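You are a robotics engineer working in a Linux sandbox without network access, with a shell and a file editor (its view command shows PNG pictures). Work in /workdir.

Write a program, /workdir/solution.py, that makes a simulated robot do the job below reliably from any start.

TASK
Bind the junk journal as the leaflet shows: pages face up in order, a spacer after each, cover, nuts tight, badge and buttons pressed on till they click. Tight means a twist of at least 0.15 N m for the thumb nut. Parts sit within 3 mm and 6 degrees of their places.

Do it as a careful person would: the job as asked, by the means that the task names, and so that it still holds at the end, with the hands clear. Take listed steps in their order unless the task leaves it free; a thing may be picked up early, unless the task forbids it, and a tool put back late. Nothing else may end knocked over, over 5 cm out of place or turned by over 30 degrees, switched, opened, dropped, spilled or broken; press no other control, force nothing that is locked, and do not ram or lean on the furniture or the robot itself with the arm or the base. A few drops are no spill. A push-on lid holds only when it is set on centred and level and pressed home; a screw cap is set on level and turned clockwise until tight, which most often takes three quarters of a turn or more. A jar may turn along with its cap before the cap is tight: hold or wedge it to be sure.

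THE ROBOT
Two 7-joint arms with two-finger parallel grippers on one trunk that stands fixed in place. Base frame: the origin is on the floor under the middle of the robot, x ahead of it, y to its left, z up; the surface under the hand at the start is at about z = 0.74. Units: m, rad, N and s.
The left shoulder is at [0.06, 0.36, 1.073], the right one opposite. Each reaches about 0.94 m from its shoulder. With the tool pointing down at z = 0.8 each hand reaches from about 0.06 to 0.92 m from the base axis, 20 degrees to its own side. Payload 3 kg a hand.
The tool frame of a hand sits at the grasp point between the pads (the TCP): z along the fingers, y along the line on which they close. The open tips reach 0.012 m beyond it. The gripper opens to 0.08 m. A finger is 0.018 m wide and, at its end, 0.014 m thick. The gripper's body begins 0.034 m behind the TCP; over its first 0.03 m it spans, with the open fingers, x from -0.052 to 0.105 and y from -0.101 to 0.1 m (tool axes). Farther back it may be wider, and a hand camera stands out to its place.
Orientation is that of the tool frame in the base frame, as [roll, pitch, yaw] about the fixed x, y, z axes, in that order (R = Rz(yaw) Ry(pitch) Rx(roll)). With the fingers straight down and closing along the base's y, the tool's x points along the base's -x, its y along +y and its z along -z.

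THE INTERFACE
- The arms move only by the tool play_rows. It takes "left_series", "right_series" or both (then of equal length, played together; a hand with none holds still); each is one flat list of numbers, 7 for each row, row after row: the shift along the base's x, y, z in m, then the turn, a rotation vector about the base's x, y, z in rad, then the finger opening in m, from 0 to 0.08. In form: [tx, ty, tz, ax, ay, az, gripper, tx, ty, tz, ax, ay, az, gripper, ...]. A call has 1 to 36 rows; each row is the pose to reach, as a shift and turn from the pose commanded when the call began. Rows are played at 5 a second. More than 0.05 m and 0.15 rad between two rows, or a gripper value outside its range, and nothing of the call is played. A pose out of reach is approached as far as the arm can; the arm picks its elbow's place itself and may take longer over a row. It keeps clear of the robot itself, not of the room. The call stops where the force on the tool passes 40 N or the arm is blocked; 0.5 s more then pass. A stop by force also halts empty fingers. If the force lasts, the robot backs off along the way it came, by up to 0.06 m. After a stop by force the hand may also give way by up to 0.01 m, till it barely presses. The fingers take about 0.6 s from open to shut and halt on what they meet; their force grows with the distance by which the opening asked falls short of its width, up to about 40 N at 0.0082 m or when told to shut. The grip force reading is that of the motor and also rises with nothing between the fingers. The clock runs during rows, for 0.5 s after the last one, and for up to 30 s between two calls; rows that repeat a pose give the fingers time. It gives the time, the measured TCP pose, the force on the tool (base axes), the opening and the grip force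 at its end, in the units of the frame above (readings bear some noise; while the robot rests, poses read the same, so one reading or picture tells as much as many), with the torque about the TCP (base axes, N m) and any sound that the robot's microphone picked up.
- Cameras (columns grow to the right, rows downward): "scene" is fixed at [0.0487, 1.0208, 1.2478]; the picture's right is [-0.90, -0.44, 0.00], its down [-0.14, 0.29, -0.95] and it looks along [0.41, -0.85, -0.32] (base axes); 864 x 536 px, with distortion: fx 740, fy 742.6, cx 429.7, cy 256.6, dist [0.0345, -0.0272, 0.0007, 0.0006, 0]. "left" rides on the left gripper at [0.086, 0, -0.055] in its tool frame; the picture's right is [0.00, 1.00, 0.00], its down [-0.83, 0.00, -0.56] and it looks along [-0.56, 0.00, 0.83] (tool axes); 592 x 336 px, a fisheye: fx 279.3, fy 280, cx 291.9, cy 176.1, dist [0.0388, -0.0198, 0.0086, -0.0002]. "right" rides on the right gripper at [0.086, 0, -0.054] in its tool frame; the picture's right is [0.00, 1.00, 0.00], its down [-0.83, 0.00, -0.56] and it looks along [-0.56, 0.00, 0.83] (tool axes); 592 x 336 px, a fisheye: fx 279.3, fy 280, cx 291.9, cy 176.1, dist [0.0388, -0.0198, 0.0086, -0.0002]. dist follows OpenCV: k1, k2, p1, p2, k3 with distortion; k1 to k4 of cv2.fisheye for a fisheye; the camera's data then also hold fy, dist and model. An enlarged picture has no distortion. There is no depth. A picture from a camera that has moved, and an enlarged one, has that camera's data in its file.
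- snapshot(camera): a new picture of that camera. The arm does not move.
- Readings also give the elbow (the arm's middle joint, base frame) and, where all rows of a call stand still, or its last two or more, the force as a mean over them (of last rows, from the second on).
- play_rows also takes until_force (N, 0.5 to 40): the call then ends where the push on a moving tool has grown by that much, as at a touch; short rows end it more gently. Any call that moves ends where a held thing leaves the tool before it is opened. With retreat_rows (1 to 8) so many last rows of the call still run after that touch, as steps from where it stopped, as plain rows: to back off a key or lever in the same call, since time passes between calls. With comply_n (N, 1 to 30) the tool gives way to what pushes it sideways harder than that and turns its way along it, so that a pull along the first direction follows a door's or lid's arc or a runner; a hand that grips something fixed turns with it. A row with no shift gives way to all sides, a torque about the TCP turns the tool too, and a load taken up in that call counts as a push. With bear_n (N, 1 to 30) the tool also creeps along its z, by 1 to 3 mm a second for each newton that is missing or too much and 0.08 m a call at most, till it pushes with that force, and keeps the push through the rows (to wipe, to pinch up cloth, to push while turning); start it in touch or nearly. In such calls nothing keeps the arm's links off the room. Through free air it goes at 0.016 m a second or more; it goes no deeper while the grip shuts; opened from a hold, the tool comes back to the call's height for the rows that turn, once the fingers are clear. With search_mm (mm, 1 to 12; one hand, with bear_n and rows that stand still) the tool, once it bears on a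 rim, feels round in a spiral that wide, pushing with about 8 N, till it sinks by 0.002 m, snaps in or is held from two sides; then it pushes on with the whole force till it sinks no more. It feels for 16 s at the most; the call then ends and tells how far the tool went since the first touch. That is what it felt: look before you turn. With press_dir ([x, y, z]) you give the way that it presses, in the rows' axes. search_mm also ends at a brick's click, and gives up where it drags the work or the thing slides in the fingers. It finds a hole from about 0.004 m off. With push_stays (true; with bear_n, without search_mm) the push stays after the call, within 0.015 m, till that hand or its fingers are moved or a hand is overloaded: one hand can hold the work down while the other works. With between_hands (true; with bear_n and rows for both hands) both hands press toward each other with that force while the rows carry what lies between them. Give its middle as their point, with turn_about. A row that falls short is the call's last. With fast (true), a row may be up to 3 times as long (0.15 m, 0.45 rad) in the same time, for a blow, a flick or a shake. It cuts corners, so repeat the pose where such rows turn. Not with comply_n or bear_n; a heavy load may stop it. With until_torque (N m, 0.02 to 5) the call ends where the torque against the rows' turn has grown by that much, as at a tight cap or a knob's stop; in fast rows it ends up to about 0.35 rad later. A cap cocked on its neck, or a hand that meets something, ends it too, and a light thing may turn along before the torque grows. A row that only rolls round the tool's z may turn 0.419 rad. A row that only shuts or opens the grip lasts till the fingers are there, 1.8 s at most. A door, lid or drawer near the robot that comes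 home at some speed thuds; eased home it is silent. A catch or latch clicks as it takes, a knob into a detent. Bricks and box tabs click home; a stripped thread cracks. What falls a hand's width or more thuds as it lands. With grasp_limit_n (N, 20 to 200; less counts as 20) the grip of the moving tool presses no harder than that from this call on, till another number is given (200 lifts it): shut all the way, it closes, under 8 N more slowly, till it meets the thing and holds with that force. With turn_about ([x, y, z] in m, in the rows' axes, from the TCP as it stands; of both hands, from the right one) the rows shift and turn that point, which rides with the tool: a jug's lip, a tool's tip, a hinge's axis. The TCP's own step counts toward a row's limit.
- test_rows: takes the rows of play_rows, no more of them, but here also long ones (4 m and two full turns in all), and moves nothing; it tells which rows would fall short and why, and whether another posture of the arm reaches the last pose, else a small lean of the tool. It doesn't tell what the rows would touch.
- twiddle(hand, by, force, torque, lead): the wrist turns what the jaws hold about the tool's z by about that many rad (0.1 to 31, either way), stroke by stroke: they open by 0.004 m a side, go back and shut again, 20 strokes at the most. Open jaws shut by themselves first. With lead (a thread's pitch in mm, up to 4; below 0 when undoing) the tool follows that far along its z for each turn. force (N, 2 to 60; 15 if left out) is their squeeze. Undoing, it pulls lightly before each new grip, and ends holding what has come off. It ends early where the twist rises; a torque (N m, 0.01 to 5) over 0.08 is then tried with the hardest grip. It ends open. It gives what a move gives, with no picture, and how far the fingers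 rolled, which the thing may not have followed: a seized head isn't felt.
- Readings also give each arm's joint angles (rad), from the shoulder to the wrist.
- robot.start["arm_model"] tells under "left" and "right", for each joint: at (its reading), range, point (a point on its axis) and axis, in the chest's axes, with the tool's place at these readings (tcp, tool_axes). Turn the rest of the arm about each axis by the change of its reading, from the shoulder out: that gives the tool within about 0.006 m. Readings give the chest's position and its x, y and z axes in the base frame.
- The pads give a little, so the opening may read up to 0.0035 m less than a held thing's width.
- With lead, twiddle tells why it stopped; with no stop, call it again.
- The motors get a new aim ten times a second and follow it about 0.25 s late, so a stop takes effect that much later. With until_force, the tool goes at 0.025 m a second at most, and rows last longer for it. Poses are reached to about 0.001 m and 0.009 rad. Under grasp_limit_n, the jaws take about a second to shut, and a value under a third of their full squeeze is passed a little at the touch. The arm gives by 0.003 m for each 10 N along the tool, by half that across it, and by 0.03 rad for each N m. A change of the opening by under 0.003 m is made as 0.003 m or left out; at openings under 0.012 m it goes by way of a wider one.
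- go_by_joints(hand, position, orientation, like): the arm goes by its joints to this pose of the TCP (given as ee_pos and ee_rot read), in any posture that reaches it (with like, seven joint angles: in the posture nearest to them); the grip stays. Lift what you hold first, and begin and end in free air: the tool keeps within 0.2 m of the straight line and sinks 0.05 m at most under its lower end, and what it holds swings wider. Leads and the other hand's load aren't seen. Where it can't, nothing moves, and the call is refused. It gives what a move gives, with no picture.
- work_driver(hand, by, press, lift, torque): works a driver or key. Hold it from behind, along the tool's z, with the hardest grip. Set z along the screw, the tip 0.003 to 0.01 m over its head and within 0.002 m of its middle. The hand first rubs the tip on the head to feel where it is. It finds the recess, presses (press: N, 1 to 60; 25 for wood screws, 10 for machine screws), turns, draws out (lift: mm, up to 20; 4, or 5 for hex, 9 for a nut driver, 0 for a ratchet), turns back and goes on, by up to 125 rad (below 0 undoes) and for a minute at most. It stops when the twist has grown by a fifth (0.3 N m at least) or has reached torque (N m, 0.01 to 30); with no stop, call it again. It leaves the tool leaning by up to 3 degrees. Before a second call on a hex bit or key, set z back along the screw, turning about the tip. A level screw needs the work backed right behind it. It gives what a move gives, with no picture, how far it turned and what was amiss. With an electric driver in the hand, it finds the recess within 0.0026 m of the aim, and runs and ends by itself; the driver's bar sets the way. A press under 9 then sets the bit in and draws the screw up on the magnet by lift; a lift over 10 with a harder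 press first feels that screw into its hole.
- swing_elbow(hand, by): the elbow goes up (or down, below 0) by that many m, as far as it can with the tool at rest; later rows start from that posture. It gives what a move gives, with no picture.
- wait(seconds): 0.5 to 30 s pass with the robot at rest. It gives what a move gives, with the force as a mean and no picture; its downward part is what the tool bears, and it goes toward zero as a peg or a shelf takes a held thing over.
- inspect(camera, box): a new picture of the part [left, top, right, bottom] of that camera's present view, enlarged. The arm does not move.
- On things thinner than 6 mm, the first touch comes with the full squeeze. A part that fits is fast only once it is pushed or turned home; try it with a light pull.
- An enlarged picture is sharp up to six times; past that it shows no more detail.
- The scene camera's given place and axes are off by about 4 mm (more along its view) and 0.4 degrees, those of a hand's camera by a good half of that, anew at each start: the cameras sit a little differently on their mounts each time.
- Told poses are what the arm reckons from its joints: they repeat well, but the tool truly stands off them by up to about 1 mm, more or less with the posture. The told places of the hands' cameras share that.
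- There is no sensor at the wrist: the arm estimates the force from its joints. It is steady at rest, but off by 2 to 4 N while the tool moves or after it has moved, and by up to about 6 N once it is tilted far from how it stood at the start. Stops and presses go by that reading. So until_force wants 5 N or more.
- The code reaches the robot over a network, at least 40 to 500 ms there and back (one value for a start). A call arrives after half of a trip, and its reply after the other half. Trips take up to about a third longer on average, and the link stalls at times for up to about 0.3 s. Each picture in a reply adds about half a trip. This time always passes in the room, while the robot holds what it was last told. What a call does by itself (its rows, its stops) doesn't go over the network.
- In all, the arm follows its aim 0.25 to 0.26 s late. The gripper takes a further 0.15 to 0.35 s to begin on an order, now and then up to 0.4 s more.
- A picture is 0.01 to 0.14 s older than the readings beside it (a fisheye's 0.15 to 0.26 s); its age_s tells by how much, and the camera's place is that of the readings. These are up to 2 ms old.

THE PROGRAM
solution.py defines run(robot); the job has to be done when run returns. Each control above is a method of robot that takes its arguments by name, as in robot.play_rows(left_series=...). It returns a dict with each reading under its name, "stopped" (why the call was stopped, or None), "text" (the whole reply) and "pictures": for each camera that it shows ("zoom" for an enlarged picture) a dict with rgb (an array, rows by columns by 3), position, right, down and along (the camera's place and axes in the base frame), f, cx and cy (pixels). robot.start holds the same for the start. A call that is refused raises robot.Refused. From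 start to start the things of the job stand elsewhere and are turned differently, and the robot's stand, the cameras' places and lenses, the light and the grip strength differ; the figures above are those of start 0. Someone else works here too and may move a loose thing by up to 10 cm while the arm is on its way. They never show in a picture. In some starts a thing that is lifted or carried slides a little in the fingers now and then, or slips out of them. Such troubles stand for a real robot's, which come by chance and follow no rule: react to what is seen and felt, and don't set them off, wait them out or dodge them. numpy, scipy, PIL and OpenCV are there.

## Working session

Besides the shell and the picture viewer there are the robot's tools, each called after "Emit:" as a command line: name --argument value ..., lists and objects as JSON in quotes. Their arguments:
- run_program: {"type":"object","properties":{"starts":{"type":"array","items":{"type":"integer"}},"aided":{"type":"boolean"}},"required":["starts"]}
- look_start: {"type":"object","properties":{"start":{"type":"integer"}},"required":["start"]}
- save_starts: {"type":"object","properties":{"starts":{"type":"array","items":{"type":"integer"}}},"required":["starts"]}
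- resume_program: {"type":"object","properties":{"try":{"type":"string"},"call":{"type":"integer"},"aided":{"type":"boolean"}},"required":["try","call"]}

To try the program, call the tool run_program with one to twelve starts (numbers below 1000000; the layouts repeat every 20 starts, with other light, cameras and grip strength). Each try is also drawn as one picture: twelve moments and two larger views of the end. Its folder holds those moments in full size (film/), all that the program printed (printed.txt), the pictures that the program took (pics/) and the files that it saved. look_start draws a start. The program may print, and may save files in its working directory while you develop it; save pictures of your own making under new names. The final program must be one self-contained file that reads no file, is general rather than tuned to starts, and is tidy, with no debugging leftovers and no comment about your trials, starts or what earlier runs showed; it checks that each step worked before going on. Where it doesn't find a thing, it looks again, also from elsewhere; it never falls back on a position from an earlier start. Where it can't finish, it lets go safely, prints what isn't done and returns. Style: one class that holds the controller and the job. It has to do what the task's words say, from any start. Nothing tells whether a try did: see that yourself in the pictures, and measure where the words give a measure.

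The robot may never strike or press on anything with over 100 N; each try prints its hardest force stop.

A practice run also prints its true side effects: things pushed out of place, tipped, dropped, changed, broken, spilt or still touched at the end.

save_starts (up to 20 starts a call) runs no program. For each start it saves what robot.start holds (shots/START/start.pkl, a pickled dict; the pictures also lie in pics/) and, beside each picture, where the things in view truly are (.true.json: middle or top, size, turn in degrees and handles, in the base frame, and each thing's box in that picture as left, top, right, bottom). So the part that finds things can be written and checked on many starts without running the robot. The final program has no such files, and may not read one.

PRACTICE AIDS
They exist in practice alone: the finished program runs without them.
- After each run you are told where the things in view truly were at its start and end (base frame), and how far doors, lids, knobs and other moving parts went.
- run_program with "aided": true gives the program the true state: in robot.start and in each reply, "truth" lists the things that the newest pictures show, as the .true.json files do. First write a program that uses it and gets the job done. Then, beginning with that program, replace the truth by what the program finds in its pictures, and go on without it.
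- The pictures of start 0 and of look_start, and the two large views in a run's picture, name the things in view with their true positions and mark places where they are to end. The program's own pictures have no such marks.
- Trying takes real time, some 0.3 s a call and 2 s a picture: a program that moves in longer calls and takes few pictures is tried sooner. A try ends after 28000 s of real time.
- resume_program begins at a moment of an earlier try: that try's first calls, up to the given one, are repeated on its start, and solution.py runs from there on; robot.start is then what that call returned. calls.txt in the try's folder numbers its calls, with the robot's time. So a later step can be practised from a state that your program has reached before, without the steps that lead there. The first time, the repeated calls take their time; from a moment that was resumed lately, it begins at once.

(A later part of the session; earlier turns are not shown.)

```bash
cd /workdir; cat src/3_job.py
```

```text
    # ------------------------------------------------------------ finding parts

    def book(self):
        """The frame of the back cover with its posts."""
        return self.jig @ self.play_in_jig

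    def hand_for(self, spot):
        """The hand on that side of the jig, if it reaches so far; in doubt, the one that is at work."""
        hands = ["left", "right"] if apply(inv(self.jig), spot)[1] > 95 - 8 * SIDE[self.hand] else ["right", "left"]
        return next((hand for hand in hands if apart(pose(*spot), pose(*SHOULDER[hand])) < 780 + 10 * (hand == self.hand)), hands[0])

    def look(self, spot):
        """An enlarged picture of the table round a spot, from above."""
        self.aim(spot, 380, yaw_of(self.jig))
        return self.close_up([spot + (x, y, 0) for x, y in box(0, 0, 170, 170)])

    def find_leaflet(self):
        """Notes the nearest long straight edge behind the jig."""
        view = self.look(apply(self.jig, [100, 0, 0]))
        for x in range(120, 270, 12):
            score, foot = next(matches(view, "foot", turned(self.jig @ pose(x), range(-16, 17)), 7, 1.0))
            if score > 0.55:
                self.leaflet = inv(self.jig) @ foot
                self.note("leaflet", six_of(self.leaflet), score)
                return

    def is_loose(self, name, where):
        """Whether something seen there can be a loose part: no drawing on the leaflet, and none that is fitted."""
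        middle = middle_of(kind_of(name), inv(self.book()) @ where)
        drawn = middle[0] > 145 and apply(inv(self.leaflet), middle)[0] > 0
        fitted = any(other == name and apart(place, pose(*middle)) < 6 and middle[2] < place[2, 3] + 8 for other, place in self.fitted)
        return abs(middle[1]) < ROOM - 80 and not drawn and not fitted

    def flat_parts(self, view, kind, spot):
        """The names and poses of the loose parts of a kind that lie face up round a spot."""
        for score, where in sightings(view, kind, np.r_[spot[:2], self.table], 170):
            x, y, _ = apply(inv(self.jig), where[:3, 3])
            names = [name for name in (PAGE_ORDER if kind == "page" else [kind]) if has_colour(view, name, where)]
            self.note("  sighting", kind, names, score, six_of(inv(self.jig) @ where))
            if names and self.is_loose(names[0], where) and to_book(x, y) > 8:
                yield names[0], where

    def expect(self, name, spot):
        """Notes where to look first for a part."""
        self.hints[name].insert(0, np.r_[spot[:2], self.table])

    def find(self, name, mistaken):
        """Looks where such a part was seen, then all over the table, then closely; gives the picture and the part's pose."""
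        kind = kind_of(name)
        usual = apply(self.jig, {"page": (50, 200, 0), "cover": (50, -200, 0), "spacer": (-140, 200, 0)}.get(kind, (-110, -110, 0)))
        first = (self.hints[name] + [usual])[0]
        grid = apply(self.jig, [(x, y, 0) for x in (-140, 50) for y in range(-440, 441, 220)])
        for _ in range(2):
            sweep = sorted(grid, key=lambda spot: np.linalg.norm(spot - first))
            sweep += list(apply(self.jig, [(-45, y, 0) for y in range(-330, 331, 220)]))
            for _ in range(25):
                if not self.hints[name] and not sweep:
                    break
                spot = (self.hints[name] or sweep).pop(0)
                self.use(self.hand_for(spot))
                view = self.look(spot)
                where = self.pick_out(name, view, spot, mistaken)
                if where is not None:
                    return view, where
            self.upset.add(name)
        raise Unfinished("the %s was not found" % name)

    def pick_out(self, name, view, spot, mistaken):
        """The pose of such a part near the spot that a picture shows, if there is one; others are noted for later."""
        known = [pose(*hint) for hint in self.hints[name]]
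        parts = [(other, where) for other, where in self.flat_parts(view, kind_of(name), spot)
                 if other != name or name in self.upset or sum(apart(where, wrong) < 10 for wrong in mistaken) < 2]
        mine = [where for other, where in parts if other == name]
        if name in self.upset:
            found = self.search(name, view, spot, mine, known)
            parts = [(other, where) for other, where in parts if other != name]
        else:
            found = next((where for where in mine if apart(where, pose(*spot)) < 110 and self.hand_for(where[:3, 3]) == self.hand), None)
        for other, where in parts:
            hints = [hint for hint in self.hints[other] if apart(where, pose(*hint)) > 20]
            self.hints[other] = hints if where is found else hints + [at_height(where, self.table)[:3, 3]]
        return found

    def search(self, name, view, spot, flat, known):
        """Looks closely at what may be the part in any attitude, but for those known before; gives its pose, if it is there."""
        kind, lookout, tried = kind_of(name), self.tool(), [(where, 12) for where in known]
        for span in (0, 50, 170):
            roughs = [where for _, where in suspects(view, name, np.r_[spot[:2], self.table], span)] if span else flat
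            fresh = (where for where in roughs if self.is_loose(name, where) and all(
                apart(along_sight(view, kind, where, other[2, 3]), other) > gap for other, gap in tried))
            for rough in itertools.islice(fresh, 3 if span == 50 else 8):
                tried.append((rough, 7))
                if apart(self.tool(), lookout) > 5:
                    self.travel(lookout)
                where = self.scrutinize(name, rough)
                if where is not None:
                    return where
        return None

    def scrutinize(self, name, rough):
        """The pose of a part in any attitude, from above and from two sides; None if it isn't that part."""
        kind = kind_of(name)
        views = [self.close_up_round(kind, rough)]
        poses = examine(views[0], kind, rough, self.table)[:4]
        share = share_of(views, kind, poses[0])
        self.note("  suspect", name, six_of(inv(self.jig) @ poses[0]), share, evidence(views, kind, poses[0]), may_be(views[0], name, poses[0]))
        if share < 0.5 or not may_be(views[0], name, poses[0]) or not self.is_loose(name, poses[0]):
            return None
        for turn in (0.8, -0.8):
            self.aim(middle_of(kind, poses[0]), 220, yaw_of(self.jig) + turn, 0.3)
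            views.append(self.close_up_round(kind, poses[0]))
        fits = [*triangulate(views, kind, poses), *triangulate(views[::-1], kind, examine(views[2], kind, poses[0], self.table)[:4])]
        coloured = kind == "page" and has_colour(views[0], name, poses[0]) and not has_colour(views[0], "back", poses[0])
        where = max(fits, key=lambda found: evidence(views, kind, found) - 1000 * (coloured and found[2, 2] < -0.3))
        self.note("  scrutinized", name, six_of(inv(self.jig) @ where), np.degrees(np.arccos(where[2, 2])), np.array([share_of([view], kind, where) for view in views]), evidence(views, kind, where))
        if share_of(views, kind, where) < (0.5 if coloured else 0.7) or not self.is_loose(name, where):
            return None
        return settled(kind, where, self.table)

    def pin_down(self, name, view, where):
        """The pose of a part that was seen flat from above, from a second picture close by; None if it isn't there."""
        kind = kind_of(name)
        close = self.close_up_of(kind, where, margin=12)
        turns = [0] if is_round(kind) else np.arange(-3, 3.1, 0.75)
        guesses = [guess for rise in (0, -4, 4) for guess in turned(along_sight(view, kind, where, where[2, 3] + rise), turns)]
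        guess, share = locate(close, kind, guesses, 6, slack_of(kind, lean=0.05 if is_long(kind) else 0.01))
        if not is_long(kind):
            height = min(np.arange(self.table, self.table + 25, 0.5), key=lambda z: apart(
                along_sight(view, kind, where, z), along_sight(close, kind, guess, z)))
            guess = along_sight(close, kind, guess, self.table if height < self.table + 3 else height)
            guess, share = fit([close], kind, guess, slack_of(kind, height=0.05, lean=0.01))
        self.note("pinned", name, share, six_of(inv(where) @ guess))
        if share < 0.65 or (kind == "page" and not has_colour(close, name, guess)):
            return None
        return levelled(guess) if lean_of(guess) < 0.02 else guess

    # ------------------------------------------------------------ taking parts

    def obstacles(self):
        """The jig and the book as boxes in its frame: x, y, half length, half width, top."""
        boxes = [(0, 0, 90, 50, 5), (0, 0, 68, 28, BACK_TOP)] + [(*block, BLOCK_TOP) for block in BLOCKS]
        boxes += [(x, y, 6, 6, POST_TOP + 3) for x, y in POSTS]
        for name, place in self.fitted:
            shape = SHAPES[kind_of(name)]
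            boxes.append((*place[:2, 3], *np.abs(shape["outline"]).max(axis=0), place[2, 3] + shape["top"]))
            if name in ORNAMENTS:
                boxes.append((*BADGE_STUD, *np.multiply(ORNAMENTS[name], 0.5), place[2, 3] + shape["top"] + 5))
        return boxes

    def headroom(self, tool, opening=80.0):
        """How far the gripper stays from each obstacle and from the room's side; and from the leaflet that leans behind."""
        x, y, z = apply(inv(self.book()) @ tool, np.vstack([BODY, fingers_at(opening)])).T
        gaps = [np.max([abs(x - at_x) - half_x, abs(y - at_y) - half_y, z - top], axis=0).min()
                for at_x, at_y, half_x, half_y, top in self.obstacles()]
        behind, _, up = apply(inv(self.jig @ self.leaflet) @ tool, BODY).T
        return np.array(gaps + [ROOM + 30 - abs(y).max()]), np.min(0.5 * up - behind)

    def choose_grip(self, name, view, where, blocked):
        """The grip that has most room and does most to bring the part into the hand as it is needed; None if there is none."""
        kind = kind_of(name)
        plane = pose(*middle_of(kind, where)[:2], points_of(kind, where)[:, 2].min())
        clutter = clutter_round(view, kind, where, plane)
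        choices = []
        for grip, cost in grips_on(name, where, self.table):
            if not in_reach(self.hand, grip.tool) or apply(grip.tool, BODY)[:, 2].min() < self.table + 7:
                continue
            gaps, to_leaflet = self.headroom(grip.tool, grip.width + 8)
            if gaps.min() < -1.5:
                continue
            tips = [(x, side * y, TIP) for x in range(-10, 11, 2) for y in grip.width / 2 + np.arange(1, 20, 2) for side in (-1, 1)]
            cost += (30 if is_long(kind) else 100) * sample(clutter, apply(inv(plane) @ grip.tool, tips)[None, :, 1::-1] + 100).mean()
            cost += np.interp(gaps, (-1.5, 3, 10), (20, 1.4, 0)).sum() + 0.15 * max(0, 10 - to_leaflet)
            cost += 0.7 * abs(self.heading(grip.tool) - yaw_of(self.jig))
            cost += 30 * sum(apart(grip.tool, other.tool) < 15 and abs(grip.width - other.width) < 7
                             and abs(grip.tool[:3, 1] @ other.tool[:3, 1]) > 0.9 for other in blocked)
            if not grip.ready:
                cost += (10 if is_long(kind) else 7) + unloading(kind, inv(grip.tool) @ grip.part, grip.width)[1]
            choices.append((cost, grip))
        choices.sort(key=lambda choice: choice[0])
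        best = next((choice for choice in choices[:12] if self.can_reach(choice[1].tool)), choices[0] if choices else (0, None))
        self.note("grip", best[1] and (six_of(inv(self.jig) @ best[1].tool @ DOWN), best[1][2:]), best[0], len(choices), [i for i, c in enumerate(choices) if c is best])
        return best[1]

    def free_place(self, kind):
        """A place on the bare table where a part has room for the fingers on both sides."""
        spot = apply(self.jig, [-150, -130 if self.hand == "right" else -60, 0])
        plane = pose(*spot, yaw_of(self.jig))
        view = self.look(spot)
        colours, seen = plan_view(view, plane, 170, 1.0)
        brightness = colours.sum(axis=2)
        clutter = clutter_map(view, plane, 170) + (~seen | (brightness < 0.5 * np.median(brightness[seen])))
        size = 2 * np.abs(SHAPES[kind]["outline"]).max(axis=0).astype(int)[::-1] + 1
        crowding = sum(weight * cv2.blur(clutter.astype(np.float32), (size + room).tolist()) for weight, room in ((3, (24, 24)), (1, (80, 50))))
        places = [(crowding[170 + x, 170 + y] + 4e-5 * np.hypot(x - 20, y), x, y) for x in range(-30, 81, 10) for y in range(-130, 131, 10)]
        for _, x, y in sorted(places):
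            place = plane @ pose(x, y)
            tool = place @ pose(z=TIP) @ DOWN
            if FOLDED + 30 < np.linalg.norm(wrist_of(self.hand, tool)) < 760 and self.headroom(tool)[0].min() > 15:
                return place
        raise Unfinished("there is no room to put the %s down" % kind)

    def drag(self, name, view, where):
        """Draws a part that the fingers can't get round toward open ground, with the shut fingertips on top of it."""
        kind = kind_of(name)
        middle = middle_of(kind, where)
        plane = pose(*middle[:2], points_of(kind, where)[:, 2].min())
        clutter, points = clutter_round(view, kind, where, plane), points_of(kind, inv(plane) @ where)

        def crowding(way):
            x, y, _ = apply(inv(self.jig), points + plane[:3, 3] + way).T
            return (np.mean([sample(clutter, (points + part * way)[None, :, 1::-1] + 100) for part in (0.3, 0.6, 1.0)])
                    + 0.02 * np.maximum(45 - to_book(x, y), 0).mean() + 0.02 * np.maximum(-200 - x, 0).mean())

        way = min((np.r_[step, 0] for step in circle(0, 0, 32, 12)), key=crowding)
        top = SHAPES[kind]["top"] / 2 * abs(where[2, 2]) + np.abs(SHAPES[kind]["outline"]).max(axis=0)[1] * (lean_of(where) > 1.2)
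        tools = [pose(*middle + (0, 0, top), yaw, pitch) @ pose(z=TIP) @ DOWN
                 for pitch in (0.0, 0.3, -0.3, 0.55) for yaw in np.radians(sorted(range(-90, 91, 30), key=abs))]
        tool = max((tool for tool in tools if in_reach(self.hand, tool)), default=None,
                   key=lambda tool: np.sort(np.minimum(self.headroom(pose(z=8) @ tool, 0.0)[0], 8))[:3].sum())
        self.note("DRAG", way, tool is not None and six_of(inv(self.jig) @ tool @ DOWN))
        if tool is not None:
            self.opening = 0.0
            self.travel(pose(z=35) @ tool)
            if self.lower(pose(z=-12) @ tool, force=6) > 0.5:
                self.play(self.path([pose(*way) @ self.tool()], 3.0), bear_n=5, press_dir=[0, 0, -1])
            self.lift(20)
            self.upset.add(name)

    def close_on(self, kind, grip):
        """Goes down round a part and grips it; tells whether it is held."""
        shape = SHAPES[kind]
        self.settle(before(grip.tool, max(15, self.table + TIP + 28 - grip.tool[2, 3])))
        left = self.lower(grip.tool)
        self.note("  left over", left)
        if left > max(1.5, shape["top"] - shape["waist"] + shape["bite"] - 2.6):
            return False
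        if self.reading["stopped"]:
            self.ease_off()
        if self.set_fingers(0.0):
            self.ease_off()
            self.set_fingers(0.0)
        self.note("  width", self.width(), self.reading[self.hand + "_finger_force"])
        if not (0.6 * grip.width if kind == "badge" else max(grip.width - 4, 0.4)) < self.width() < grip.width + 2:
            self.set_fingers(min(max(grip.width, self.width()) + 8, 80.0))
            return False
        self.held, self.grip_width = inv(self.tool()) @ grip.part, self.width()
        if is_round(kind) or kind == "spacer":
            across = self.held[1, :2]
            turn = np.arctan2(-across[0], across[1])
            self.held = self.held @ pose(yaw=turn if is_round(kind) else round(turn / np.pi) * np.pi)
        return True

    def release(self):
        """Opens the fingers a little and draws them off the part."""
        self.held = None
        self.set_fingers(min(self.width() + 8, 80.0))
        self.move(self.tool() @ pose(z=-12 - 15 * lean_of(self.tool())), pace=6.0, rest=0)

    def put_down(self, name):
        """Lays the part in the hand on its resting place, as nearly face up as it goes."""
        kind = kind_of(name)
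        tools = [unloading(kind, self.held, self.grip_width, most)[0] for most in (1.35, 0.9, 0.5)]
        goals = [self.resting_place @ pose(yaw=turn) @ tool for tool in tools for turn in sorted(np.arange(-8, 8) * np.pi / 8, key=abs)]
        goal = next((goal for goal in goals if in_reach(self.hand, goal) and abs(self.heading(goal) - yaw_of(self.jig)) < 3.2
                     and self.headroom(goal, self.grip_width + 8)[0].min() > 20 * lean_of(goal) and self.can_reach(goal)), goals[0])
        self.note("put down", six_of(inv(self.jig) @ goal @ DOWN), np.degrees(np.arccos((goal @ self.held)[2, 2])))
        self.carry(kind, pose(z=30) @ goal)
        self.lower(goal, force=6)
        self.expect(name, self.resting_place[:3, 3])
        self.release()

    def take(self, name, view, where, grip):
        """Goes to a part and grips it; tells whether it is held, or None if it wasn't there any more."""
        self.opening = grip.width + 8
        above = before(grip.tool, 45)
        self.travel(above)
        if np.linalg.norm(six_of(inv(above) @ self.tool()) * [1, 1, 1, 50, 50, 50]) > 6:
            return False
        if name not in self.upset:
            pinned = self.pin_down(name, view, where)
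            if pinned is None:
                return None
            grip = grip._replace(tool=pinned @ inv(where) @ grip.tool, part=pinned @ inv(where) @ grip.part)
        if self.close_on(kind_of(name), grip):
            return True
        self.move(above, pace=15.0)
        return False

    def fetch(self, name, place):
        """Takes a part so that it can be fitted, first laying it out anew if need be; False if it has dropped into place."""
        kind, blocked, mistaken, bench = kind_of(name), [], [], None
        for _ in range(20):
            view, where = self.find(name, mistaken)
            middle = middle_of(kind, where)
            if is_long(kind) and np.linalg.norm(middle - middle_of(kind, self.book() @ place)) < 3 and where[2, 2] > 0.998:
                return False
            self.expect(name, middle)
            if self.hand_for(middle) != self.hand:
                continue
            blocked_here = [grip for grip in blocked if apart(grip.part, where) < 10]
            grip = self.choose_grip(name, view, where, blocked_here) if len(blocked_here) < 4 else None
            if grip is None and name not in self.upset:
                mistaken += [where, where]
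            elif grip is None:
                self.drag(name, view, where)
                blocked = []
            if grip is None:
                continue
            if bench is None and (name in self.upset or not grip.ready):
                bench = self.free_place(kind)
            taken = self.take(name, view, where, grip)
            if taken is None:
                mistaken.append(where)
            elif not taken:
                blocked.append(grip)
                if to_book(*apply(inv(self.jig), middle)[:2]) > 40:
                    self.hints[name].append(self.hints[name].pop(0))
            else:
                self.hints[name].pop(0)
                self.resting_place = levelled(self.tool() @ self.held) if bench is None else bench
                self.lift(15, pace=5.0)
                if grip.ready:
                    return True
                self.put_down(name)
                blocked, bench = [], None
        raise Unfinished("the %s could not be picked up" % name)

    def measure_hold(self, kind):
        """Where the part sits in the fingers now; None if the picture doesn't tell."""
        view = self.close_up_of(kind, self.tool() @ self.held, margin=6 if is_long(kind) else 10)
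        guess = view["tool"] @ self.held
        where, share = fit([view], kind, guess, slack_of(kind) if is_long(kind) else slack_of(kind, 2.0, 0.1, 0.03))
        if share < 0.92:
            guesses = [guess @ pose(z=drop, pitch=pitch) for drop in (0, 2, -2, -4) for pitch in np.radians(sorted(range(-18, 19, 3), key=abs))]
            other = locate(view, kind, guesses, 10, slack_of(kind) if is_long(kind) else slack_of(kind, 2.0, 1.0, 0.03))
            if clearness(view, kind, other[0]) > clearness(view, kind, where) + 0.04:
                where, share = other
        self.note("held", six_of(DOWN @ inv(view["tool"]) @ where) * [1, 1, 1, 57.3, 57.3, 57.3], share, clearness(view, kind, where))
        return inv(view["tool"]) @ where if share > 0.7 else None

    def line_up(self, name, hover):
        """Brings the part in the hand to a pose, going by how it sits in the fingers; puts it down if that is askew."""
        kind = kind_of(name)
        if apart(self.tool() @ self.held, hover) > 10 or lean_of(self.tool() @ self.held) > 0.05:
            self.carry(kind, at_height(hover, self.table + POST_TOP + 14) @ inv(self.held))
        for look in range(3):
            last, held = self.held, self.measure_hold(kind)
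            self.held = last if held is None else held
            if held is None or lean_of(held) > 0.15 or abs(held[0, 3]) > (16 if is_long(kind) else 6):
                self.put_down(name)
                return False
            change = np.linalg.norm(six_of(inv(last) @ held) * [1, 1, 1, 40, 40, 40])
            if look and change < 0.5 and np.linalg.norm((self.tool() @ held - hover)[:3, 3]) < 0.6:
                break
            self.settle(hover @ inv(held))
        return True

    # ------------------------------------------------------------ fitting parts

    def is_seen(self, name, place):
        """Looks at the book from above, notes where its posts stand, and tells whether the part lies at its place."""
        kind = kind_of(name)
        self.move(at_height(self.tool(), max(self.tool()[2, 3], self.table + POST_TOP + 18)), pace=20.0, rest=0)
        self.opening = 80.0
        self.travel(self.jig @ OVERLOOK)
        if is_long(kind):
            view = self.close_up(apply(self.book(), [(x, y, z) for x, y in box(0, 0, 74, 34) for z in (place[2, 3], POST_TOP)]))
            posts, share = fit([view], "posts", self.book(), (0.5, 0.5, 1e-3, 1e-5, 1e-5, 0.005), reach=1.0)
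            self.note("posts", six_of(inv(self.jig) @ posts), share)
            if share > 0.7:
                self.play_in_jig = levelled(inv(self.jig) @ posts)
        else:
            view = self.close_up_of(kind, self.book() @ place)
        where, share = fit([view], kind, self.book() @ place, (0.3, 0.3, 0.2, 0.002, 0.002, 0.004), reach=0.8)
        error = six_of(inv(self.book() @ place) @ where)
        self.note("seen?", name, error * [1, 1, 1, 57.3, 57.3, 57.3], share, clearness(view, kind, where))
        return share > 0.65 and np.linalg.norm(error[:3]) < 2 and (kind != "page" or has_colour(view, name, where))

    def is_felt(self, name, place):
        """Presses lightly on the spine where the part should be, and tells whether it has the right height."""
        kind = kind_of(name)
        if apart(self.tool(), self.book()) > 25:
            self.travel(self.jig @ OVERLOOK)
        rise = self.feel(self.book() @ pose(place[0, 3], SPINE + (2 if is_long(kind) else -7), place[2, 3] + SHAPES[kind]["top"] - 0.5))
        return abs(rise) < (2.5 if kind == "spacer" else 1.4)

    def is_fitted(self, name, place):
        return (name != "spacer" and self.is_seen(name, place)) or self.is_felt(name, place)

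    def set_on_posts(self, name, place, least_tips):
        """Lowers the part in the hand over the posts, as far as it goes with the fingertips least_tips over its place."""
        for _ in range(4):
            seat = self.book() @ place
            if not self.line_up(name, at_height(seat, self.table + POST_TOP + 5)):
                return False
            goal = seat @ inv(self.held)
            self.lower(at_height(goal, max(goal[2, 3] + 0.3, seat[2, 3] + least_tips + TIP)), force=8 if is_long(kind_of(name)) else 6)
            height = (self.tool() @ self.held)[2, 3] - self.table
            self.note("  down at", height, place[2, 3])
            if height < POST_TOP - 3.5:
                return True
            self.lift(7, pace=4.0)
        self.put_down(name)
        return False

    def thread(self, name, place):
        """Slides the page, spacer or cover in the hand down the posts; the fingers stay over the ornament below."""
        if not self.set_on_posts(name, place, 6.0 if name == "spacer" else 0.3):
            return False
        self.release()
        if not self.is_fitted(name, place):
            raise Slipped
        return True

    def turn_nut(self, place, by, twist):
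        """Turns the nut on its post; tells whether it met the twist."""
        # The fingertips pass over the button's stud.
        self.settle(pose(*(self.book() @ place)[:3, 3], yaw_of(self.tool() @ DOWN)) @ pose(z=7.0 + TIP) @ DOWN)
        self.reading = self.robot.twiddle(hand=self.hand, by=by, force=40, torque=twist, lead=0.8 * np.sign(by))
        self.opening = self.width()
        self.note("  twiddle", twist, six_of(inv(self.book() @ place) @ self.tool() @ DOWN), self.reading["text"].split("fingers rolled")[-1].replace("\n", " ")[:90])
        return "twist" in str(self.reading["stopped"]) or "too hard" in str(self.reading["stopped"])

    def screw_on(self, name, place):
        """Sets the nut in the hand on its post and turns it until it is tight."""
        twist = min(TWIST, TWIST_PER_GRIP * self.reading[self.hand + "_finger_force"])
        if not self.set_on_posts(name, place, 0.0):
            return False
        self.held = None
        self.set_fingers(34.0)
        stops = 0
        for _ in range(12):
            stops += self.turn_nut(place, 3.0 if stops else 10.0, twist)
            if stops == 2:
                break
        self.release()
        if not stops:
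            raise Slipped
        if stops < 2 or not self.is_fitted(name, place):
            raise Unfinished("the nut did not come down tight")
        return True

    def press_on(self, name, place):
        """Presses the badge or button in the hand onto its stud until it clicks."""
        for attempt in range(4):
            seat = self.book() @ place
            if not self.line_up(name, pose(z=11) @ seat):
                return False
            self.heard = ""
            self.lower(seat @ inv(self.held), force=6)
            self.note("  down at", six_of(inv(seat) @ self.tool() @ self.held))
            for force in (12, 21, 30):
                if "snap" not in self.heard:
                    self.play([self.tool()] * 8, bear_n=force, **({"search_mm": 3} if attempt % 2 else {}))
                    self.note("  pressed", force, six_of(inv(seat) @ self.tool() @ self.held), self.heard)
            if "snap" in self.heard:
                self.release()
                return True
            self.lift(8, pace=4.0)
        self.put_down(name)
        return False

    def add(self, name, place, method):
        """Fetches a part and fits it by the method. One that gets away may have dropped into place; else it is sought."""
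        for _ in range(8):
            self.note("=====", name)
            try:
                if not self.fetch(name, place) or method(name, place):
                    return
            except Slipped:
                self.note("SLIPPED", six_of(inv(self.jig) @ self.tool() @ DOWN), self.reading["stopped"])
                lost_at = self.tool()
                self.release()
                if is_long(kind_of(name)) and apart(lost_at, self.book() @ place) < 10 and self.is_seen(name, place):
                    return
                self.upset.add(name)
                self.expect(name, lost_at[:3, 3])
        raise Unfinished("the %s could not be fitted" % name)

    def steps(self):
        """The parts in the leaflet's order: name, place on the book, method."""
        height = BACK_TOP
        for name in [name for page in PAGE_ORDER for name in (page, "spacer")] + ["cover"]:
            yield name, pose(0, SPINE if name == "spacer" else 0, height), self.thread
            height += SHAPES[kind_of(name)]["top"]
        for x, y in POSTS:
            yield "nut", pose(x, y, height), self.screw_on
        yield "badge", pose(*BADGE_STUD, height), self.press_on
        for x, y in BUTTON_STUDS:
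            # Turned so, the fingers pass between the nut and the badge.
            yield "button", pose(x, y, height, -0.87 * np.sign(x)), self.press_on

    def bind(self):
        steps = list(self.steps())
        try:
            self.find_jig()
            for hand in ("right", "left"):
                self.calibrate(hand)
            self.find_leaflet()
            for name, place, method in steps:
                self.add(name, place, method)
                self.fitted.append((name, place))
            print("The journal is bound.")
        except (Unfinished, self.robot.Refused) as trouble:
            names = [step[0] for step in steps[len(self.fitted):]]
            print("Stopped: %s. Not fitted: %s." % (trouble, ", ".join(names)))
            with contextlib.suppress(Slipped):
                if self.held is not None:
                    self.put_down(names[0])
            self.held = None
        self.park()


def run(robot):
    Binder(robot).bind()
```

```bash
cd /workdir; sed -n 325,420p src/1_head.py
```

```text
        ready = abs(shift) < 12 and (turn == 0 or kind == "spacer" or is_round(kind))
        jaws = pose(yaw=turn) @ pose(shift, (across.max() + across.min()) / 2, shape["waist"])
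        yield jaws, np.ptp(across), shape["bite"], ready, 0.12 * abs(shift)
        if is_long(kind) and (kind == "spacer" or abs(shift) > 12):
            for half_turn in (0, np.pi):
                by_faces = jaws @ nudge([0, across.max() - 4, 0, -np.pi / 2, 0, 0]) @ pose(yaw=half_turn)
                yield by_faces, shape["top"], 3.0, False, 2 + 0.05 * abs(shift)
    if name in ORNAMENTS:
        for quarter in range(4):
            jaws = pose(*BADGE_STUD, shape["top"] + 3, quarter * np.pi / 2)
            yield jaws, ORNAMENTS[name][1 - quarter % 2], 2.0, False, 1 + 2 * (quarter % 2)


def grips_on(name, where, table):
    """The grips on a part as it lies, with their prices. The pads may swing a narrow, slanting part into line."""
    for jaws, width, bite, ready, price in jaws_of(name):
        frame = where @ jaws
        upright = np.arctan2(frame[2, 0], frame[2, 2])
        ready = ready and (is_long(kind) or where[2, 3] < table + 1 and where[2, 2] > 0.999)
        if abs(upright) > 0.6:
            frame, ready = frame @ pose(pitch=upright), False
        slant, most = np.arcsin(np.clip(frame[2, 1], -1, 1)), np.arcsin(min(0.7, 12 / width))
        for swing in [0.0] + [np.clip(slant, -most, most)] * int(abs(slant) > 0.12):
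            swung = frame @ nudge([0, 0, 0, -swing, 0, 0])
            for pitch in (0.0, -0.35, 0.35, 0.6) + (-0.5, 0.85) * int(where[2, 2] < 0.8):
                # The lower corner of a pitched finger reaches past the middle of the contact.
                corner = swung @ pose(np.sign(pitch) * max(0, 9 - 11.5 * abs(pitch)), 0, -bite - 3 * abs(pitch), 0, pitch)
                tool = corner @ pose(-9 * np.sign(pitch), 0, TIP - width / 2 * abs(np.sin(swing)) * 0.5) @ DOWN
                tool[2, 3] += max(0, table - 1 - apply(tool, fingers_at(width))[:, 2].min())
                if lean_of(swung) < 0.7:
                    grip = Grip(tool, swung @ inv(frame) @ where, width, ready and not pitch and not swing)
                    yield grip, price + 8 * abs(pitch) * max(where[2, 2], 0) + 8 * abs(swing) + 6 * abs(slant - swing)


def unloading(kind, held, width, most=1.35):
    """How to set down a part that is held so, as nearly face up as the table lets the gripper lean.

    It is let go in the air only where it would else fall back on its face. Gives the tool's pose in
    the frame of the place, and a price for the tilt that is left and for the fall.
    """
    face = (DOWN @ held)[:3, 2]
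    tilt = np.arccos(np.clip(face[2], -1, 1))
    axis = np.array([face[1], 1e-6 - face[0], 0])
    axis /= np.linalg.norm(axis)
    square = pose(yaw=-yaw_of(nudge([0, 0, 0, *(tilt * axis)]) @ DOWN @ held))
    bodies = points_of(kind, held), fingers_at(width), BODY
    for lean in np.linspace(min(tilt, most), 0, 28):
        tool = square @ nudge([0, 0, 0, *(lean * axis)]) @ DOWN
        lows = [(points @ tool[2, :3]).min() + margin for points, margin in zip(bodies, (0, 3, -7))]
        if lows[0] - min(lows) < 6 or tilt - lean > SHAPES[kind].get("stands", 1.25):
            break
    return pose(*-middle_of(kind, tool @ held)[:2], -min(lows)) @ tool, 20 * (tilt - lean) + 0.15 * (lows[0] - min(lows))


# ---------------------------------------------------------------- pictures

def told_camera(picture):
    camera = pose(*np.multiply(picture["position"], 1000))
    camera[:3, :3] = Rotation.from_matrix(np.c_[picture["right"], picture["down"], picture["along"]]).as_matrix()
    return camera


def project(view, points):
    """Pixels of points given in the camera's frame."""
    x, y, z = np.moveaxis(points, -1, 0)
    if view["dist"] is None:
        scale = 1 / np.maximum(z, 1.0)
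    else:
        radius = np.maximum(np.hypot(x, y), 1e-9)
        angle = np.arctan2(radius, z)
        scale = angle * np.polyval([*view["dist"][::-1], 1.0], angle ** 2) / radius
    return np.stack([view["cx"] + view["fx"] * x * scale, view["cy"] + view["fy"] * y * scale], axis=-1)


def sample(image, pixels):
    pixels = pixels.astype(np.float32)
    return cv2.remap(image, pixels[..., 0], pixels[..., 1], cv2.INTER_LINEAR, borderMode=cv2.BORDER_REPLICATE)


def in_sight(view, points):
    """Which points of the base frame lie in the picture and are not hidden by the gripper."""
    seen = apply(inv(view["camera"]), points)
    pixels = project(view, seen)
    height, width = view["image"].shape[:2]
    clear = (seen[..., 2] > 10) & ((pixels > 3) & (pixels < [width - 4, height - 4])).all(axis=-1)
    to_tool = inv(view["tool"])
    eye = apply(to_tool, view["camera"][:3, 3])
    rays = apply(to_tool, points) - eye + 1e-9
    half = view["opening"] / 2
    for side in (-1, 1):
        for corners in (((-10, half - 0.3, -6), (10, half + 15.5, 13)), ((-12, half + 7, -38), (12, half + 26, -5)),
                        ((-24, -1, -90), (24, 104, -35))):
            steps = [(np.multiply(corner, (1, side, 1)) - eye) / rays for corner in corners]
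            enter, leave = np.minimum(*steps).max(axis=-1), np.maximum(*steps).min(axis=-1)
            clear &= (enter > leave) | (enter > 0.99) | (leave < 0)
    return clear
```

```bash
cd /workdir; cat dev/t_off.py; cat dev/dropper.py; cat dev/t_drop.py; cat dev/hooks.py; cat dev/build.sh; cat dev/rlog.sh; cat dev/log.sh; cat dev/ed.py
```

```text
exec(open('/workdir/dev/lib.py').read())
import time
def recs(run):
    f=open(f'/workdir/runs/{run}/recs.pkl','rb')
    while True:
        try: yield pickle.load(f)
        except EOFError: return
class R:
    def test_rows(s,**o): return {'text':'ok'}
def binder(v):
    b=Binder.__new__(Binder); b.robot=R(); b.hand=v['hand']; b.jig=v['jig']; b.table=v['table']; b.play_in_jig=np.eye(4); b.leaflet=pose(x=190); b.fitted=v['fitted']; b.opening=80; b.upset=set()
    b.reading={b.hand+'_ee_pos':v['tool'][:3,3]/1000, b.hand+'_ee_rot':Rotation.from_matrix(v['tool'][:3,:3]).as_euler('xyz')}; b.note=lambda *a: print(*a); return b
if __name__=='__main__':
  for run in ('020_start400','020_start406'):
    for r in recs(run):
        if r[0]=='scr' and r[5] is not None and r[2] in (182,118,123,19,54,222):
            v=loadv(run,r[2]-1); b=binder(v); name=r[1]; w=settled(kind_of(name),r[5],b.table); t=time.time(); print(run,r[2],name,p6(inv(b.jig)@w))
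            g=b.choose_grip(name,v,w,[]); print(time.time()-t)
            if g: u,c=unloading(kind_of(name),inv(g.tool)@g.part,g.width); print('unload',p6(u@DOWN),p6(u@inv(g.tool)@g.part),c)
            b.travel=b.lift=lambda *a: None; b.lower=lambda *a,**k: 0; b.drag(name,v,w)

# ======== emulated slips
import random as _rnd
NAMES = {'nut': 'thumb nut', 'button': 'bone button', 'badge': 'mask badge', 'spacer': 'spacer strip', 'cover': 'front cover'}
class Dropper:
    def __init__(self, robot, binder): self.robot, self.b, self.rows, self.truth = robot, binder, None, []
    def __getattr__(self, k): return getattr(self.robot, k)
    def inspect(self, **o):
        r = self.robot.inspect(**o); self.truth = r.get('truth', []); return r
    def test_rows(self, **o):
        r = self.robot.test_rows(**o)
        if 'short' in r['text']: self.b.note('   test_rows', r['text'][:220])
        return r
    def play_rows(self, **o):
        key = self.b.hand + '_series'; s = list(o[key]); n = len(s) // 7
        if self.b.held is None or 'until_force' in o or 'bear_n' in o:
            if self.b.held is not None: self.rows = None
            return self.robot.play_rows(**o)
        if self.rows is None or self.rows >= n:
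            if self.rows is not None: self.rows -= n
            return self.robot.play_rows(**o)
        k = self.rows; self.rows = None; s = (s + s[-7:] * 4)[:7 * (k + 3)]
        for i in range(k, k + 3): s[7 * i + 6] = min(0.08, self.b.width() / 1000 + 0.006)
        self.robot.play_rows(**{key: s})
        return self.robot.play_rows(**{key: [0.0] * 21})
_REC = open('recs.pkl', 'wb')
def _nearest(b, name, point):
    mine = [t for t in b.robot.truth if t['name'] == NAMES.get(name, name + ' page')]
    known = [np.array(p) for n, pl in b.fitted if n == name for p in [(b.book() @ pl)[:3, 3]]]
    mine = [t for t in mine if all(np.linalg.norm(np.array(t['centre']) * 1000 - k - [0, 0, 3]) > 4 for k in known)]
    return sorted(mine, key=lambda t: np.hypot(*(np.array(t['centre'][:2]) * 1000 - point[:2])))
def _tell(b, t): return 'at', apply(inv(b.jig), np.array(t['centre']) * 1000).round(1), 'tilt', t['tilt'], 'yaw', t['yaw']
_scr = Binder.scrutinize
def _scr2(self, name, rough):
    n0 = len(_VIEWS); w = _scr(self, name, rough); mine = _nearest(self, name, rough[:3, 3])
    if mine and (w is not None or np.hypot(*(np.array(mine[0]['centre'][:2]) * 1000 - rough[:2, 3])) < 20):
        self.note('    TRUE', *_tell(self, mine[0]), 'REJECTED' if w is None else ('err', (middle_of(kind_of(name), w) - np.array(mine[0]['centre']) * 1000).round(1), round(np.degrees(np.arccos(w[2, 2])))))
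    _pk.dump(('scr', name, n0, len(_VIEWS) - 1, rough, w, self.robot.truth), _REC); _REC.flush()
    return w
Binder.scrutinize = _scr2
_sea = Binder.search
def _sea2(self, name, view, spot, flat, known):
    mine = [t for t in _nearest(self, name, spot) if all(np.hypot(*(np.array(t['centre'][:2]) * 1000 - k[:2, 3])) > 12 for k in known)]
    self.note('SEARCH', name, apply(inv(self.jig), spot).round(), *(_tell(self, mine[0]) if mine else ['none']))
    _pk.dump(('sea', name, view['n'], spot, known, self.robot.truth), _REC); _REC.flush()
    self.searches += 1
    if self.searches > self.most_searches: raise Unfinished('too many searches')
    return _sea(self, name, view, spot, flat, known)
Binder.search = _sea2; Binder.searches = 0; Binder.most_searches = 1000
def exercise(robot, plan):
    b = Binder(robot); D = b.robot = Dropper(robot, b); _rnd.seed(float(robot.start['right_ee_pos'][0]))
    b.find_jig()
    for hand in ('right', 'left'): b.calibrate(hand)
    b.find_leaflet(); top = BACK_TOP
    for name, drops in plan:
        kind = kind_of(name); left = [drops]; b.hints = {k: v for k, v in b.hints.items()}
        place = pose(0, SPINE if name == 'spacer' else 0, top)
        def method(name, place):
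            if b.searches: b.note('RECOVERED', name)
            b.searches = 0; b.most_searches = 7
            if left[0]: left[0] -= 1; D.rows = _rnd.randint(1, 9)
            if is_long(kind): return b.thread(name, place)
            if not b.line_up(name, b.book() @ pose(0, -9, POST_TOP + 5)): return False
            b.put_down(name); return True
        try:
            b.searches = 0; b.add(name, place, method)
            if is_long(kind): b.fitted.append((name, place)); top += SHAPES[kind]['top']
        except Unfinished as e:
            b.note('GAVE UP', repr(e))
            if b.held is not None: b.release()
    b.park()
def run(robot):
    exercise(robot, [('blue', 1), ('spacer', 2), ('red', 1), ('spacer', 2), ('yellow', 1), ('nut', 1), ('badge', 2), ('button', 2)])

# ======== development hooks
import pickle as _pk, time as _time
np.set_printoptions(precision=2, suppress=True, linewidth=200)
_LOG = open('log.txt', 'w'); _VIEWS = []
def _note(self, *a):
    print('[%.0f v%d]' % (self.reading['t'], len(_VIEWS) - 1), *[round(float(x), 2) if isinstance(x, (float, np.floating)) else x for x in a], file=_LOG, flush=True)
Binder.note = _note
def p6(T): return np.r_[T[:3, 3], np.degrees(Rotation.from_matrix(T[:3, :3]).as_euler('xyz'))]
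_vo = Binder.view_of
def _view_of(self, picture):
    v = _vo(self, picture); hand = self.hand
    if picture is not self.lenses[hand]:
        v['n'] = len(_VIEWS); _VIEWS.append(1)
        _pk.dump({**{k: x for k, x in v.items() if k != 'image'}, 'jpg': cv2.imencode('.webp', picture['rgb'], [cv2.IMWRITE_WEBP_QUALITY, 98])[1], 'hand': hand, 'table': self.table, 'jig': self.jig, 'fitted': list(self.fitted)}, open('v%03d.pkl' % v['n'], 'wb'))
    return v
Binder.view_of = _view_of
_fit = fit; _FITS = open('fits.pkl', 'wb')
def fit(views, kind, guess, slack, *a, **k):
    w, s = _fit(views, kind, guess, slack, *a, **k)
    _pk.dump(([v['n'] for v in views], kind, guess, slack, w, s), _FITS); _FITS.flush()
    return w, s
_play = Binder.play
def _play2(self, tools, **o):
    hand = self.hand
    try: return _play(self, tools, **o)
    finally:
        r = self.reading; stop = r['stopped']
        if 'out of reach' in r['text']: self.note('  SHORT', [l for l in r['text'].split('\n') if 'out of reach' in l][0][:200], p6(self.tool() @ DOWN))
        if (stop and 'changed by as much' not in stop) or r.get('heard'): self.note('  PLAY', hand, o, p6(inv(self.jig if self.jig is not None else np.eye(4)) @ self.tool() @ DOWN), 'F', r[hand + '_ft_force'], 'w', self.width(), str(stop)[:200], r.get('heard'))
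Binder.play = _play2
#!/bin/bash
# build.sh [test tail]: development build; with no argument, the job with hooks
cd /workdir; cat src/*.py dev/hooks.py $1 > solution.py; python3 -m py_compile solution.py
#!/bin/bash
/workdir/dev/log.sh $1 "DRAG|SHORT|swung|SLIP|SEARCH|TRUE|RECOV|GAVE|grip|put down|width|test_rows|PLAY|left over" 200 | python3 -c "
import sys,re
for l in sys.stdin:
    l=re.sub(r'-?\d+\.\d*', lambda m: (('%.1f' if abs(float(m[0]))<3.2 else '%.0f')%float(m[0])).replace('-0.0','0').replace('0.0','0'), l.rstrip())
    l=re.sub(r'[(),\']','',l); l=re.sub(r'  +',' ',l).replace('[ ','[').replace(' ]',']'); print(l[:${2:-110}])
"
#!/bin/bash
# log.sh run [grep pattern to keep] [width]
grep -v sighting /workdir/runs/$1/log.txt | sed 's/array//g; s/np.float64//g; s/np.True_/T/; s/np.False_/F/; s/  */ /g' | grep -E "${2:-.}" | cut -c1-${3:-150}
def sub(f, a, b, n=1):
    s=open(f).read(); assert s.count(a)>=1, (f,a); open(f,'w').write(s.replace(a,b) if n==0 else s.replace(a,b,n))
def between(f, a, b, new):
    s=open(f).read(); i=s.index(a); j=s.index(b,i); open(f,'w').write(s[:i]+new+s[j:])
H,C,J='/workdir/src/1_head.py','/workdir/src/2_ctrl.py','/workdir/src/3_job.py'
```

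```bash
cd /workdir; sed -i 's/ready = ready and (is_long(kind) or where\[2, 3\] < table + 1/ready = ready and (is_long(kind_of(name)) or where[2, 3] < table + 1/' src/1_head.py; dev/build.sh "dev/dropper.py dev/t_drop.py"; python3 dev/names.py solution.py | grep -v "unused local"; cat dev/lib.py; OMP_NUM_THREADS=1 python3 dev/t_off.py
```

```text
unused globals ['_', '_time', 'run']
unknown attrs {'note'} never read {'__init__', 'bind'}
import sys, glob, pickle
exec(''.join(open(f).read() for f in sorted(glob.glob('/workdir/src/*.py'))))
np.set_printoptions(precision=2, suppress=True, linewidth=200)
def p6(T): return np.r_[T[:3, 3], np.degrees(Rotation.from_matrix(T[:3, :3]).as_euler('xyz'))]
def loadv(run, n):
    v = pickle.load(open(f'/workdir/runs/{run}/v{n:03d}.pkl', 'rb')); v['rgb'] = cv2.imdecode(v['jpg'], 1); v['n'] = n
    v['image'] = cv2.GaussianBlur(v['rgb'].astype(np.float32), (0, 0), 0.7); return v
def fits(run):
    f = open(f'/workdir/runs/{run}/fits.pkl', 'rb'); out = []
    while True:
        try: out.append(pickle.load(f))
        except EOFError: return out
def draw(v, items=(), label=''):
    im = v['rgb'].copy()
    for kind, where in items:
        t = trace(v, kind, where, 0.25)
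        if t is None: continue
        e, w = edge_errors(v, where, t)
        for u, a, b in zip(project(v, apply(inv(v['camera']) @ where, t[0])), e, w):
            cv2.circle(im, tuple((u * 8).round().astype(int)), 7, (0, 255, 255) if abs(a) < 0.3 and b > 0 else (255, 0, 255), -1, cv2.LINE_AA, 3)
    im = np.ascontiguousarray(im[::-1, ::-1]); cv2.putText(im, f"{v['n']} {label}", (3, 16), 0, 0.55, (0, 255, 255), 1, cv2.LINE_AA)
    return im
def sheet(ims, out='/workdir/dev/v.png', cols=4, scale=0.75):
    H = max(i.shape[0] for i in ims); W = max(i.shape[1] for i in ims); cols = min(cols, len(ims))
    M = np.zeros((H * ((len(ims) + cols - 1) // cols), W * cols, 3), np.uint8)
    for k, i in enumerate(ims): M[H * (k // cols):H * (k // cols) + i.shape[0], W * (k % cols):W * (k % cols) + i.shape[1]] = i
    cv2.imwrite(out, cv2.resize(M, None, fx=scale, fy=scale, interpolation=cv2.INTER_AREA)[..., ::-1])
020_start400 118 nut [-133.35  -88.36   11.95  177.67   -1.72 -120.18]
grip (array([-134.1 ,  -87.79,   15.76,   -0.12,   -0.33,   -0.52]), (np.float64(22.4), False)) 44.67689213029644 106 [0]
0.18601751327514648
unload [ 0.    9.42 28.67  0.   57.3  90.  ] [ -0.     5.9   26.91 100.32   0.     0.  ] 37.108345534361554
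DRAG [-27.71  16.     0.  ] [-133.65  -88.39   23.95    0.      0.      0.  ]
020_start400 123 nut [-168.72 -122.2    12.21  -86.26  -59.89   64.94]
grip (array([-176.7 , -119.  ,   23.8 ,   -0.1 ,   -0.49,   -0.37]), (np.float64(22.4), False)) 12.073941748779715 164 [0]
0.28320789337158203
unload [  9.12  -5.26  18.24  -0.    48.46 -30.  ] [ 0.99 -0.57  7.27 -5.56 -9.52  0.46] 4.620477822291242
DRAG [ 0. 32.  0.] [-174.29 -119.97   35.8     0.      0.      0.  ]
020_start400 182 button [ -32.91  -81.94    7.89  178.08   -3.07 -179.69]
grip (array([-32.19, -82.63,  17.24,   0.54,  -0.27,   2.04]), (np.float64(17.0), False)) 43.07568737695415 74 [0]
0.16667771339416504
unload [  -5.85  -10.13   50.05    0.     77.35 -120.  ] [ -1.22  -2.11  51.7  -75.3   29.18 -22.71] 33.480098292733764
DRAG [-32.   0.   0.] [-33.05 -81.85  19.89   0.     0.    -0.52]
020_start406 19 spacer [ -76.22  201.05    5.43    0.15   -5.39 -179.99]
grip (array([-75.  , 201.09,  18.38,  -0.  ,   0.09,   0.  ]), (np.float64(14.000000000000012), True)) 10.424902219205729 40 [0]
0.06056094169616699
unload [ -0.   0.  13.   0.   0. 180.] [ 0.  0.  0.  0. -0.  0.] 0.0
DRAG [-32.   0.   0.] [-75.94 201.06  23.41   0.     0.     0.01]
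020_start406 54 red [ 26.29 -92.02   4.2   -9.02   0.33   0.01]
grip (array([  26.38, -100.05,   20.03,   -0.  ,    0.01,    0.  ]), (26, False)) 12.532651808940631 19 [0]
0.0691530704498291
unload [ 0.   -9.   14.48  0.    0.    0.  ] [ 0.  0.  0. -0.  0. -0.] 0.0
DRAG [ 27.71 -16.     0.  ] [ 26.3  -91.82  18.67   0.     0.    -0.52]
020_start406 222 button [  3.7   -3.68  34.11 -15.02   5.64  -2.37]
grip (array([ 5.2 , -2.85, 47.31,  0.01, -0.21,  0.13]), (np.float64(16.935309867559674), np.False_)) 41.277147289826 49 [0]
0.14853262901306152
unload [ -0.29  -0.05  13.37  -0.   -20.05  10.  ] [0. 0. 0. 0. 0. 0.] 0.0
DRAG [ -0. -32.   0.] [ 3.97 -3.04 50.92  0.    0.   -0.  ]
```

```bash
cd /workdir; dev/build.sh
```

```text
(no output)
```

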